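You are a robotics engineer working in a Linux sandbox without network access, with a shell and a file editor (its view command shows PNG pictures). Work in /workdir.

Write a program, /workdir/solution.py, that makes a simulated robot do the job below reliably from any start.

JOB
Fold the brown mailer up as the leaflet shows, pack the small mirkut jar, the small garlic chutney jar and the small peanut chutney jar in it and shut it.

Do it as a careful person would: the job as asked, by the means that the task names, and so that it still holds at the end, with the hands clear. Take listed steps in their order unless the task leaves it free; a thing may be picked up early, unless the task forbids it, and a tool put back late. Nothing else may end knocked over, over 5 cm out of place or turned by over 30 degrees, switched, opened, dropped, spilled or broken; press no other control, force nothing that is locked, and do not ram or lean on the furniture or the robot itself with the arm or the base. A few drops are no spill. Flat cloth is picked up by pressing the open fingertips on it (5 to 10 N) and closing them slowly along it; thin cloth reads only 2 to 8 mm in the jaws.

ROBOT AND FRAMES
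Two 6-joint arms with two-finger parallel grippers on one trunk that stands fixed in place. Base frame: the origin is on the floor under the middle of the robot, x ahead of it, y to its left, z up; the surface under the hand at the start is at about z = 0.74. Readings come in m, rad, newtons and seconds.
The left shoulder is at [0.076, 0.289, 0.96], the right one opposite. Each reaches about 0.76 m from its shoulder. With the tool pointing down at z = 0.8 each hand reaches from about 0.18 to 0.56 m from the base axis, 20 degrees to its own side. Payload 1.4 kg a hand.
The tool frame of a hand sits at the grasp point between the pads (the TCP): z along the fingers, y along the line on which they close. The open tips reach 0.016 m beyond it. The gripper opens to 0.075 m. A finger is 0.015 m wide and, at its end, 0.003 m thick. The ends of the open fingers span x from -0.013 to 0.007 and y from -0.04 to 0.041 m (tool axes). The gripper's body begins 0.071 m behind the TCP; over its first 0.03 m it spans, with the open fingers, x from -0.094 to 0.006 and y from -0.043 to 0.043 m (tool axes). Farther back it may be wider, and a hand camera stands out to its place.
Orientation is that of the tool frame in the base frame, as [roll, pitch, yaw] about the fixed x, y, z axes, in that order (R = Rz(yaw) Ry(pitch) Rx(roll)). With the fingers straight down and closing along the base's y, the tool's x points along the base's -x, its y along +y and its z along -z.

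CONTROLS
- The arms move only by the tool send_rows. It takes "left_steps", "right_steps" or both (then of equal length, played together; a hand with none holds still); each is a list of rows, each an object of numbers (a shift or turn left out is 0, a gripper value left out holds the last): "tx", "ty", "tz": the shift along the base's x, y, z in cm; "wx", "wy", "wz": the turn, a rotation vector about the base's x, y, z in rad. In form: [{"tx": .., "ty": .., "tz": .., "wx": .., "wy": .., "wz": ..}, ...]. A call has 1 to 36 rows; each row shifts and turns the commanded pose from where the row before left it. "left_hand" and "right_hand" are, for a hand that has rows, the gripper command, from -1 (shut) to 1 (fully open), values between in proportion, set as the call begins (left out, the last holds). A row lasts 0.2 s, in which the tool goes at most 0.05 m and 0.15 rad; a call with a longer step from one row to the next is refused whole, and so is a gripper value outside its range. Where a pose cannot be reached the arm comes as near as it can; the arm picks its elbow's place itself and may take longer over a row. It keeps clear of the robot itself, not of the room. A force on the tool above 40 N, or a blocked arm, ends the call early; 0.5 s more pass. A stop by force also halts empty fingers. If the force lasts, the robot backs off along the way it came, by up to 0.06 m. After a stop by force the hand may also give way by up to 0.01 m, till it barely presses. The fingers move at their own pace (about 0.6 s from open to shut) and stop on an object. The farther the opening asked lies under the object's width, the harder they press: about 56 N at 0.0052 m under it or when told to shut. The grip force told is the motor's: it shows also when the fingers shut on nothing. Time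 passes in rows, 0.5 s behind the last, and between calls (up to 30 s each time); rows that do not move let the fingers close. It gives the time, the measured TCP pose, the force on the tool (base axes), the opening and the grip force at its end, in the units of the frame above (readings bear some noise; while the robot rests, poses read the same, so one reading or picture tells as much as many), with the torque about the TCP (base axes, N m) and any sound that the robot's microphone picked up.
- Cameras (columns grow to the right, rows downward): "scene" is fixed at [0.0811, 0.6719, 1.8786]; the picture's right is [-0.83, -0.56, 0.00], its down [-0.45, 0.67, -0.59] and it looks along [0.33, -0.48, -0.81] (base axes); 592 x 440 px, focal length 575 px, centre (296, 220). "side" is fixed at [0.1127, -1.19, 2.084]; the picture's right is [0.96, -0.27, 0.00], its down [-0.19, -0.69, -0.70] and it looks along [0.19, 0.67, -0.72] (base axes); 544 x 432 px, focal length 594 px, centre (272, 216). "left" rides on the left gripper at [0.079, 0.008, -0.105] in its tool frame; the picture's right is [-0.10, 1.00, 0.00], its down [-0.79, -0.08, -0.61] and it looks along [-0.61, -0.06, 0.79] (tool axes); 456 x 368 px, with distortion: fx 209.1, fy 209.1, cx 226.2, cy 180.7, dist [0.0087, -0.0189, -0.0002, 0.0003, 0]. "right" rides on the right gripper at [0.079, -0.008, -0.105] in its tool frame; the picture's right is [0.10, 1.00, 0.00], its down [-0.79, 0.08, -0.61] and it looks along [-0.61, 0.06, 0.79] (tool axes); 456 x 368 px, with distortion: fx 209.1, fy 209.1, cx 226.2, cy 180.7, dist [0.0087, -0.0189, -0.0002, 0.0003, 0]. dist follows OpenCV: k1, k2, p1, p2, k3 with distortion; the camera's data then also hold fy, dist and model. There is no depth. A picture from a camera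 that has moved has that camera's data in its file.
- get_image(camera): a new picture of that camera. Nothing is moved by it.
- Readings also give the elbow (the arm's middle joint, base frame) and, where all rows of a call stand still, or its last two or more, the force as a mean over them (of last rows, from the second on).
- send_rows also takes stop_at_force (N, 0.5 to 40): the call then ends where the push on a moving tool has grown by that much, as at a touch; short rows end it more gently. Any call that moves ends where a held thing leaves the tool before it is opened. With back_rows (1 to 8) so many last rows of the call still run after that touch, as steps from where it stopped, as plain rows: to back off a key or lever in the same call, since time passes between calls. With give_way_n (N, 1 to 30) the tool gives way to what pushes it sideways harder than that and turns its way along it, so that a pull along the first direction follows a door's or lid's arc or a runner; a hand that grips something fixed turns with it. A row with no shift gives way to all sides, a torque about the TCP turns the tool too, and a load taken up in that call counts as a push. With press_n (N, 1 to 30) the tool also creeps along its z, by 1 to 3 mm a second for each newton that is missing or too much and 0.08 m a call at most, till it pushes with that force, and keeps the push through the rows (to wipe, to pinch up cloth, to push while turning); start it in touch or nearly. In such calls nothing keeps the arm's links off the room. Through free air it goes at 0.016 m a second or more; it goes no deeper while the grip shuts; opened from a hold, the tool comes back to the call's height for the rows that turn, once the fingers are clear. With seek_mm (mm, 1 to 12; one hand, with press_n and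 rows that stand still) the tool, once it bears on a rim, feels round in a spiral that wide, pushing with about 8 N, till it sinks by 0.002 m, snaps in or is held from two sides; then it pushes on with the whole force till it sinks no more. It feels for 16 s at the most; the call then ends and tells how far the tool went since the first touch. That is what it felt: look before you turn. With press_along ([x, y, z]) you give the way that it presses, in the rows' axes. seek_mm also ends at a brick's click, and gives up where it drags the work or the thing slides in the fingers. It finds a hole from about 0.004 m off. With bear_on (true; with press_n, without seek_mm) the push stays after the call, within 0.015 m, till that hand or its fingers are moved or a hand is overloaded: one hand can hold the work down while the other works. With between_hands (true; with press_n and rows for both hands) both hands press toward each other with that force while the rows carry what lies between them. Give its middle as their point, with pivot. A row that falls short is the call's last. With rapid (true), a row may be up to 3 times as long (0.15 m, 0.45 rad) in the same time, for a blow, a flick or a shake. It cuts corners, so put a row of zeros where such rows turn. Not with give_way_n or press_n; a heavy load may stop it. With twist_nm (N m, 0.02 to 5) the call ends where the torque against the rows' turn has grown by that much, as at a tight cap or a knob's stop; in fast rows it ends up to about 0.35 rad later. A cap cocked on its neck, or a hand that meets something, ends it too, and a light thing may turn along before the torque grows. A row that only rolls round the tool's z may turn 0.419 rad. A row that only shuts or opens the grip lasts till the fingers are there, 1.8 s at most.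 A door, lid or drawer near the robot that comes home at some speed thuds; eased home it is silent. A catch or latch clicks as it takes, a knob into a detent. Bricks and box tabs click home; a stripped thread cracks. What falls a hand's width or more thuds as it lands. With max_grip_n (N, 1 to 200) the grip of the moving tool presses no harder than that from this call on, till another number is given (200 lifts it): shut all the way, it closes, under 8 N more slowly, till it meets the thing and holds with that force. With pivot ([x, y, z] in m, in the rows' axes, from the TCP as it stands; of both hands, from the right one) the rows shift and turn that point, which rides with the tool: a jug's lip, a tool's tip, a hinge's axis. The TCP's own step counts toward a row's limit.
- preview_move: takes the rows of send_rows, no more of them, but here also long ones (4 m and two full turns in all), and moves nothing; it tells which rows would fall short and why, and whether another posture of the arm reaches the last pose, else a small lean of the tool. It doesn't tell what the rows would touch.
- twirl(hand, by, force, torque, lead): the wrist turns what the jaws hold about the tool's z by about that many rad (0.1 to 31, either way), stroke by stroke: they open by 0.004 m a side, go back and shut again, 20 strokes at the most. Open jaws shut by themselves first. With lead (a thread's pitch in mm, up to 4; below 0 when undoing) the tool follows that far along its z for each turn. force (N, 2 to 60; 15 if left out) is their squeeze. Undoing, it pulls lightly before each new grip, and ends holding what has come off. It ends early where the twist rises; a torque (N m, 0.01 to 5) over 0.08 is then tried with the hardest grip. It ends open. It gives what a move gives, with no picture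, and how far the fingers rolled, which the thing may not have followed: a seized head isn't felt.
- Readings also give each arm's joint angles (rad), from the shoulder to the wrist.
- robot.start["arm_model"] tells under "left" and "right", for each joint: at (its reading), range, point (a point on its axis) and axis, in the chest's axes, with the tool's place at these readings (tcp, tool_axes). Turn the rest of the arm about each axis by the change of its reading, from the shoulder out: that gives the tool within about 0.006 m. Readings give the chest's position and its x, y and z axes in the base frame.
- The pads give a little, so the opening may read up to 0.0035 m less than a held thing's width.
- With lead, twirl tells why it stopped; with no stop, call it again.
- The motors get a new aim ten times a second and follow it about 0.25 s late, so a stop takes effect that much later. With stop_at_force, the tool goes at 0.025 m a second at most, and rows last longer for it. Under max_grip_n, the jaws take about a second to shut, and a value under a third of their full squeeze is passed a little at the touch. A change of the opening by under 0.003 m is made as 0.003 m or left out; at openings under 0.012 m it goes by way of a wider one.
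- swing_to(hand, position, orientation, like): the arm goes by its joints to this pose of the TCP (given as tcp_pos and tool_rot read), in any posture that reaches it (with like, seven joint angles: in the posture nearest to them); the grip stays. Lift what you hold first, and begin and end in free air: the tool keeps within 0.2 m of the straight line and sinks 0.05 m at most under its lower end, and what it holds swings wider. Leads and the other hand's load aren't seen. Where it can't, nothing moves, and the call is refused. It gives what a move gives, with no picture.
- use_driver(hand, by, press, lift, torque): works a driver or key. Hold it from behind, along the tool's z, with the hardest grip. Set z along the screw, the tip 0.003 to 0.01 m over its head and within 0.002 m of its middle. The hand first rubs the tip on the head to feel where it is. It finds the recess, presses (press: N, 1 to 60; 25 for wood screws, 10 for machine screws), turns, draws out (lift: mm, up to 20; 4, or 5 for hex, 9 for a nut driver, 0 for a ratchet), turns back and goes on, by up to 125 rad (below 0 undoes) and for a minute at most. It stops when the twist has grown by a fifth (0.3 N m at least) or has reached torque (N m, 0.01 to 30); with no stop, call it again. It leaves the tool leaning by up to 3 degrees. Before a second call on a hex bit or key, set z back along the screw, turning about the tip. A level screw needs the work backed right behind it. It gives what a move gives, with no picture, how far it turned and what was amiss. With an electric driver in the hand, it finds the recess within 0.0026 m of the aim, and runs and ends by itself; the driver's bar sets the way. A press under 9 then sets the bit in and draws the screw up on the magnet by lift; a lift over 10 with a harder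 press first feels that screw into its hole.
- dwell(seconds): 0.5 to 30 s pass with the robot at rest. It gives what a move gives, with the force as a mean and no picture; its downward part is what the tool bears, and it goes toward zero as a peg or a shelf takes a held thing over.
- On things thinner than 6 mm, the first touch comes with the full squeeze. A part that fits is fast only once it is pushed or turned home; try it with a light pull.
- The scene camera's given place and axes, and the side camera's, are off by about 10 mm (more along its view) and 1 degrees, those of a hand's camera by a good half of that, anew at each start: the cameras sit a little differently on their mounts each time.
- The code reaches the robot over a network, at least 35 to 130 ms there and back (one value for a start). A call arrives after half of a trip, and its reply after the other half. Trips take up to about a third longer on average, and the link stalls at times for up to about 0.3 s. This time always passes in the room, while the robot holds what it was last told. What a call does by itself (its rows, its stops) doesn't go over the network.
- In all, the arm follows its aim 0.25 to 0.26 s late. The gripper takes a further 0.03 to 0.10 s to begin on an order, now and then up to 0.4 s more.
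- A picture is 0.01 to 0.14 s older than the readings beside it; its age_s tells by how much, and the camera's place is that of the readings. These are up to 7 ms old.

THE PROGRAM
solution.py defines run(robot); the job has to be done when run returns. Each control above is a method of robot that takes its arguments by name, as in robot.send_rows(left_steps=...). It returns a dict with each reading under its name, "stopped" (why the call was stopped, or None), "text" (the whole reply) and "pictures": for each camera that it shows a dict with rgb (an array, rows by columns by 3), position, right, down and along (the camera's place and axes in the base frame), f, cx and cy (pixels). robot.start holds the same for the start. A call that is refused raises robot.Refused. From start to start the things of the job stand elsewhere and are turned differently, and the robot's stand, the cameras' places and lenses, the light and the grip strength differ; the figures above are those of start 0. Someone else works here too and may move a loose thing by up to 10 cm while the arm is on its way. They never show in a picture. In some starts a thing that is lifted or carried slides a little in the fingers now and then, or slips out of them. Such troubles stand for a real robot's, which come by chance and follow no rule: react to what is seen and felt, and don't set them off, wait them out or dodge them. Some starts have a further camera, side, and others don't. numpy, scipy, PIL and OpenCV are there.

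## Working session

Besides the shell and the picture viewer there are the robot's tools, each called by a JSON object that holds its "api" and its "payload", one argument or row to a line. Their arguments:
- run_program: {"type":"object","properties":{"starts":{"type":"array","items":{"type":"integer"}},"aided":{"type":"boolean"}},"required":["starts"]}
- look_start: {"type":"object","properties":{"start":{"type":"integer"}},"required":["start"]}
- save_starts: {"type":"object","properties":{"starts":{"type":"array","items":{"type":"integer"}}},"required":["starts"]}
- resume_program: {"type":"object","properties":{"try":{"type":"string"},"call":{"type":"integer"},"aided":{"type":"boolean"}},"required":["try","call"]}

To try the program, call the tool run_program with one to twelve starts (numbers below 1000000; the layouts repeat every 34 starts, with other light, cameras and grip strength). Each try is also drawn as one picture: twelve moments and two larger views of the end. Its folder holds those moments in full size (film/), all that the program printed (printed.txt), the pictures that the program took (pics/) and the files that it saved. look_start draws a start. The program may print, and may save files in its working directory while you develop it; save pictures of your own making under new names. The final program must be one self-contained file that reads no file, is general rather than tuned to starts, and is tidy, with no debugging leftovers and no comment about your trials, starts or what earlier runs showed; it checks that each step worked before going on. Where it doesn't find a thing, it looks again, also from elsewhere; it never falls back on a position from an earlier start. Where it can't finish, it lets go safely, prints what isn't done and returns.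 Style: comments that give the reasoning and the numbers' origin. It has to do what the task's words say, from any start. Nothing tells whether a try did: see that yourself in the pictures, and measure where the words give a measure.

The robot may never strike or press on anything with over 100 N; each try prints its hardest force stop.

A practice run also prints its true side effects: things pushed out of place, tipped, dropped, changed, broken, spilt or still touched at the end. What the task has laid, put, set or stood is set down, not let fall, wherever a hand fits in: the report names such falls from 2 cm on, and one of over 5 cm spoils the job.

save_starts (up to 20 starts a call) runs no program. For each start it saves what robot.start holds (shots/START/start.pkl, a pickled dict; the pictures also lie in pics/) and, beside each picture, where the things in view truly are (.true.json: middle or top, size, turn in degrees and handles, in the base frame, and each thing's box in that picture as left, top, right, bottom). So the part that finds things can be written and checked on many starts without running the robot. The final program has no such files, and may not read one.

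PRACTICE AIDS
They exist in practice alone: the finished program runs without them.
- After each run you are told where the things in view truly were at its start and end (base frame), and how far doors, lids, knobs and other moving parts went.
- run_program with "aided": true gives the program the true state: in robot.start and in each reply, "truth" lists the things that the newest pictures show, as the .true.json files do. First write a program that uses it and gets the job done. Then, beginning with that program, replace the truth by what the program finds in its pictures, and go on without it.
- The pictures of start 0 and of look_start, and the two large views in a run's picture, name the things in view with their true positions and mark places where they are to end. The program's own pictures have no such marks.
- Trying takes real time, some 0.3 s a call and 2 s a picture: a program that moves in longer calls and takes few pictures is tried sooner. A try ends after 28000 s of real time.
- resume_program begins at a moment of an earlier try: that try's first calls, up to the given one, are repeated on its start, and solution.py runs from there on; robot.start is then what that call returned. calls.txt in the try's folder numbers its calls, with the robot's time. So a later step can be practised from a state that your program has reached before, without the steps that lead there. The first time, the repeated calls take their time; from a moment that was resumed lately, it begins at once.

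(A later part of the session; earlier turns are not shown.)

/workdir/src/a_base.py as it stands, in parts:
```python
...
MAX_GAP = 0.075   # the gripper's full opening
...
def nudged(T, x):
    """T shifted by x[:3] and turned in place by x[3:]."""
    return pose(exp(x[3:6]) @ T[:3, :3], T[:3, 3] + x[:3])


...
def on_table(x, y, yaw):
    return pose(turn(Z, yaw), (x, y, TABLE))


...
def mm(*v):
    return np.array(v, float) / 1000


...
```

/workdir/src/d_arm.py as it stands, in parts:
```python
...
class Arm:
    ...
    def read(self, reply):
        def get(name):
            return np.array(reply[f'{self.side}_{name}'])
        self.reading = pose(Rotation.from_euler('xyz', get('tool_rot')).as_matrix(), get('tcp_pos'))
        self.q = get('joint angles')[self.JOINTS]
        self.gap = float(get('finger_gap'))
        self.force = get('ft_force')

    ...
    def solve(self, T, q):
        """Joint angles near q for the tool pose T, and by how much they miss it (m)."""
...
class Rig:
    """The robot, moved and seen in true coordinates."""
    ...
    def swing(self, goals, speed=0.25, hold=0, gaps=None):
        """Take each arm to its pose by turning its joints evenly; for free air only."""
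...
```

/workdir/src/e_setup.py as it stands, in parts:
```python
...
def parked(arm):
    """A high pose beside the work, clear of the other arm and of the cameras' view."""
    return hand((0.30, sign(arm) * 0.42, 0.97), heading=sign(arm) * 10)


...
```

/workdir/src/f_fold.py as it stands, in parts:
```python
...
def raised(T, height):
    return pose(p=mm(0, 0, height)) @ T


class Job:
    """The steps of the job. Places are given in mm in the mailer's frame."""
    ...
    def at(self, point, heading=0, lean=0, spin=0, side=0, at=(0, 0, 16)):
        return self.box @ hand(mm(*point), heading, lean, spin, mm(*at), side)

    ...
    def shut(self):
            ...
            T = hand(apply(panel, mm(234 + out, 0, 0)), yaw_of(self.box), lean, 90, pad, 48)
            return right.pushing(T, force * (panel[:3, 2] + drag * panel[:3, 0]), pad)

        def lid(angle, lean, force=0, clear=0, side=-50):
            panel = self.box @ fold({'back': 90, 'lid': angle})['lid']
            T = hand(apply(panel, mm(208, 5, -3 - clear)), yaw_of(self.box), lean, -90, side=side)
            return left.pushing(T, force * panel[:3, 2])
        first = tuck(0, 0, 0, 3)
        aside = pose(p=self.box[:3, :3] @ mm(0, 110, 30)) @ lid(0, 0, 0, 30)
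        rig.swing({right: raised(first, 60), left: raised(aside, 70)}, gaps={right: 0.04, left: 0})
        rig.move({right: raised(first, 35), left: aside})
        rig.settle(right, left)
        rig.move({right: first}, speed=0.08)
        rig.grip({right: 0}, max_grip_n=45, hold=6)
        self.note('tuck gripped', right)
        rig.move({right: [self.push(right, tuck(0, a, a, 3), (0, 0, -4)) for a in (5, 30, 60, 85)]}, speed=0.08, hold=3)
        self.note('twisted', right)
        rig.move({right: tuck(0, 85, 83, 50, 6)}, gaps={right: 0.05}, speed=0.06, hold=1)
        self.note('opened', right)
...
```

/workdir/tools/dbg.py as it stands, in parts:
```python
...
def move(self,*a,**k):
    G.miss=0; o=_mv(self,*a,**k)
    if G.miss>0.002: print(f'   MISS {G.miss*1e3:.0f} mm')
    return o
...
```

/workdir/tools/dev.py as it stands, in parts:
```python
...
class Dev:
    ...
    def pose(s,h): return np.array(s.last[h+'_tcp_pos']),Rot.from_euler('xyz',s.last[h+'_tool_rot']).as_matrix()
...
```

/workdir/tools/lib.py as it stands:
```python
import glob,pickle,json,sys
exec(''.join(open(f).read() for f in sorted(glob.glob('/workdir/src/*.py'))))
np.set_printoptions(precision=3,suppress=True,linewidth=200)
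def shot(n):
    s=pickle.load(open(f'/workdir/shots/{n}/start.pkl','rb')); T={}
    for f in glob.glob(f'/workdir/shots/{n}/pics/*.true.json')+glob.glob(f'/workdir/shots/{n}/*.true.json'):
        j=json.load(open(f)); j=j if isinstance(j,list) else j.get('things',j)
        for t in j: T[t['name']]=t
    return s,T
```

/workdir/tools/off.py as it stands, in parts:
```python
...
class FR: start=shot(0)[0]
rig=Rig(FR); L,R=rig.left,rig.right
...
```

{"api": "resume_program", "payload": {
  "try": "057_start0",
  "call": 190,
  "aided": true
}}

```text
start 0: the program crashed; ended at 449 s after 0 calls; force stops 0; side effects: gift garlic was dropped, not set down; small garlic chutney jar was let fall 6 cm into its place; picture: runs/058_start0/film.png
truly, at the start (base frame, m): brown mailer middle [0.384, 0.118, 0.741], turned -84.0 degrees; small mirkut jar middle [0.551, -0.104, 0.766], turned -152.0 degrees; brown mailer inside top [0.388, 0.118, 0.743], turned -84.0 degrees; small garlic chutney jar middle [0.563, -0.185, 0.766], turned -152.0 degrees; small peanut chutney jar middle [0.575, -0.266, 0.766], turned -152.0 degrees; brown mailer front wall middle [0.295, 0.108, 0.741], turned to 0.0 degrees (shut 90.0, open 0.0); brown mailer right front ear middle [0.309, -0.011, 0.741], turned to -0.0 degrees (shut 90.0, open 0.0); brown mailer right outer wall middle [0.398, -0.014, 0.741], turned to -0.0 degrees (shut 90.0, open 0.0); brown mailer left front ear middle [0.283, 0.228, 0.741], turned to -0.0 degrees (shut 90.0, open 0.0); brown mailer right wall top middle [0.402, -0.05, 0.741], turned to 0.0 degrees (shut 90.0, open 0.0); brown mailer back wall middle [0.474, 0.127, 0.741], turned to -0.0 degrees (shut 90.0, open 0.0); brown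 mailer left outer wall middle [0.37, 0.249, 0.741], turned to -0.0 degrees (shut 90.0, open 0.0); brown mailer right back ear middle [0.485, 0.008, 0.741], turned to 0.0 degrees (shut 90.0, open 0.0); rice tin middle [0.365, -0.585, 0.762], turned -90.0 degrees; brown mailer right inner wall middle [0.406, -0.086, 0.741], turned to 0.0 degrees (shut 90.0, open 0.0); brown mailer left wall top middle [0.366, 0.286, 0.741], turned to 0.0 degrees (shut 90.0, open 0.0)
truly, at the end (base frame, m): brown mailer middle [0.402, 0.123, 0.741], turned -89.0 degrees; small mirkut jar middle [0.397, 0.174, 0.765], turned -86.0 degrees; brown mailer inside top [0.406, 0.123, 0.743], turned -89.0 degrees; small garlic chutney jar middle [0.518, -0.184, 0.771], turned -115.0 degrees; small peanut chutney jar middle [0.395, 0.078, 0.765], turned -66.0 degrees; brown mailer right wall top middle [0.404, 0.028, 0.809], turned to 80.4 degrees (shut 90.0, open 0.0); brown mailer right lid wing middle [0.436, 0.037, 0.864], turned to 90.8 degrees (shut 90.0, open 0.0); brown mailer right front ear middle [0.372, 0.027, 0.774], turned to 89.5 degrees (shut 90.0, open 0.0); brown mailer left wall top middle [0.4, 0.218, 0.808], turned to 92.1 degrees (shut 90.0, open 0.0); brown mailer right outer wall middle [0.404, 0.025, 0.775], turned to 89.7 degrees (shut 90.0, open 0.0); brown mailer right inner wall middle [0.404, 0.032, 0.777], turned to 98.9 degrees (shut 90.0, open 0.0); brown mailer left lid wing middle [0.433, 0.206, 0.864], turned to 102.0 degrees (shut 90.0, open 0.0); brown mailer left front ear middle [0.368, 0.218, 0.774], turned to 89.5 degrees (shut 90.0, open 0.0); brown mailer right back ear middle [0.436, 0.029, 0.774], turned to 89.5 degrees (shut 90.0, open 0.0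); brown mailer left outer wall middle [0.4, 0.222, 0.775], turned to 89.6 degrees (shut 90.0, open 0.0); brown mailer left inner wall middle [0.4, 0.215, 0.775], turned to 87.3 degrees (shut 90.0, open 0.0)
truly, parts that move: brown mailer front wall turns from 90 (shut) to 0 (open) degrees: 0 at the start, 0 to 89.1 on the way, 89.1 at the end; brown mailer right front ear turns from 90 (shut) to 0 (open) degrees: -0 at the start, -0 to 89.5 on the way, 89.5 at the end; brown mailer right outer wall turns from 90 (shut) to 0 (open) degrees: -0 at the start, -0 to 89.7 on the way, 89.7 at the end; brown mailer left front ear turns from 90 (shut) to 0 (open) degrees: -0 at the start, -0 to 89.5 on the way, 89.5 at the end; brown mailer right wall top turns from 90 (shut) to 0 (open) degrees: 0 at the start, 0 to 81.3 on the way, 80.4 at the end; brown mailer back wall turns from 90 (shut) to 0 (open) degrees: -0 at the start, -0 to 89.7 on the way, 89.7 at the end; brown mailer left outer wall turns from 90 (shut) to 0 (open) degrees: -0 at the start, -0 to 89.6 on the way, 89.6 at the end; brown mailer right back ear turns from 90 (shut) to 0 (open) degrees: 0 at the start, 0 to 89.5 on the way, 89.5 at the end
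Traceback (most recent call last):
  File "solution.py", line 1179, in run
    job.shut(); snap(rig,'end')
    ~~~~~~~~^^
  File "solution.py", line 991, in shut
    rig.swing({right: raised(first, 60), left: raised(aside, 70)}, gaps={right: 0.04, left: 0})
    ~~~~~~~~~^^^^^^^^^^^^^^^^^^^^^^^^^^^^^^^^^^^^^^^^^^^^^^^^^^^^^^^^^^^^^^^^^^^^^^^^^^^^^^^^^^
  File "solution.py", line 551, in swing
    raise Unfinished('a place is out of reach')
<run_path>.Unfinished: a place is out of reach
```

```bash
cd /workdir; cat > tools/dry.py <<'E'
"kinematic dry run: job=dry(x,y,yaw); then call steps. Reports MISS/CLOSE/DECK/LOW and joint margins"
exec(open('/workdir/tools/off.py').read())
import os; os.makedirs('/tmp/dry',exist_ok=True); os.chdir('/tmp/dry')
class Fake:
    Refused=RuntimeError
    def __init__(s): s.start=FR.start; s.r={k:v for k,v in s.start.items() if k not in('pictures','arm_model')}; s.r['stopped']=None; s.k=Rig(FR); s.margin={}
    def send_rows(s,**kw):
        s.r=dict(s.r); s.r.pop('heard',None)
        for sd,a in s.k.arms.items():
            for st in kw.get(sd+'_steps',[]):
                d=np.array([st[k] for k in('tx','ty','tz','wx','wy','wz')])/[100,100,100,1,1,1]
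                assert np.linalg.norm(d[:3])<=.0501 and np.linalg.norm(d[3:])<=.1501,d
                a.command=nudged(a.command,d); a.command_q,m=a.solve(a.command,a.command_q)
                g=np.minimum(a.command_q-a.limits[:,0],a.limits[:,1]-a.command_q); s.margin[sd]=min(s.margin.get(sd,(9,0)),(g.min(),g.argmin()+1))
            s.r[sd+'_tcp_pos']=a.command[:3,3]; s.r[sd+'_tool_rot']=Rotation.from_matrix(a.command[:3,:3]).as_euler('xyz'); s.r[sd+'_joint angles']=np.insert(a.command_q,2,0)
            if sd+'_hand' in kw: s.r[sd+'_finger_gap']=max(getattr(s,'held',.003),(kw[sd+'_hand']+1)/2*MAX_GAP)
        s.r['t']+=.5+.2*max(len(kw.get(k,[])) for k in('left_steps','right_steps')); return s.r
    def dwell(s,seconds): s.r=dict(s.r,t=s.r['t']+seconds); return s.r
def dry(x,y,yaw=0,quiet=True):
    f=Fake(); rig=Rig(f); job=Job(rig,on_table(x,y,yaw)); job.angles={'front':84,'back':82}
    job.locate=lambda *a,**k:None
    def note(tag,*a):
        o=' '.join(f"{k[0]}:j{j}={np.degrees(m):.0f}" for k,(m,j) in f.margin.items() if m<.1); f.margin={}
        if o or not quiet: print(f'  [{f.r["t"]:.0f}] {tag} {o}')
    job.note=note; rig.swing({a:parked(a) for a in rig.arms.values()}); return job
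E
python3 - <<'E'
s=open('/workdir/src/f_fold.py').read()
s=s.replace("aside = pose(p=self.box[:3, :3] @ mm(0, 110, 30)) @ lid(0, 0, 0, 30)","aside = self.at((85, 120, 170), -25, 35, -30)").replace("left: raised(aside, 70)}","left: self.at((-20, 200, 150), -30, 50)}")
s=s.replace("rig.move({right: raised(first, 35), left: aside})","rig.move({right: raised(first, 35), left: [self.at((70, 170, 170), -25, 40, -10), aside]})")
open('/workdir/src/f_fold.py','w').write(s)
E
cat > /tmp/a.py <<'E'
exec(open('/workdir/tools/dry.py').read())
for b in((.40,.12),(.43,.12),(.40,.16)):
    print(b); job=dry(*b,quiet=b!=(.4,.12)); job.shut()
E
time python3 /tmp/a.py
```

```text
(0.4, 0.12)
  [12] tuck gripped r:j3=1
  [16] twisted 
  [18] opened 
  [20] over 
  [22] closed 
  [24] lid 8 
  [25] lid 22 
  [26] lid 36 
  [27] lid 50 
  [28] lid 63 
   CLOSE hands 7 mm at row 4/5
  [31] left 
  [33] pressed 6 
  [35] pressed 12 
  [36] pressed 18 
  [40] released 
(0.43, 0.12)
   MISS 10 mm
  [12] tuck gripped r:j3=1
   CLOSE hands 6 mm at row 4/5
(0.4, 0.16)
   MISS 8 mm
  [12] tuck gripped r:j3=1
   CLOSE hands 7 mm at row 4/5
real	0m4.050s
user	0m4.047s
sys	0m0.081s
```

```bash
cd /workdir; ls; wc -l src/*.py tools/*
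```

```text
__pycache__
cache
pics
runs
shots
solution.py
src
start0
tools
v
   93 src/a_base.py
   77 src/b_mailer.py
  175 src/c_view.py
  273 src/d_arm.py
   71 src/e_setup.py
  331 src/f_fold.py
   24 tools/calfit.py
   36 tools/calfit2.py
  156 tools/dbg.py
   70 tools/dev.py
   25 tools/dry.py
   50 tools/fingerfit.py
   45 tools/kin.py
    9 tools/lib.py
    2 tools/mk.sh
   51 tools/model.py
   57 tools/off.py
   54 tools/pnp.py
   23 tools/sheet.py
   29 tools/tmpl.py
   16 tools/touch.py
 1667 total
```

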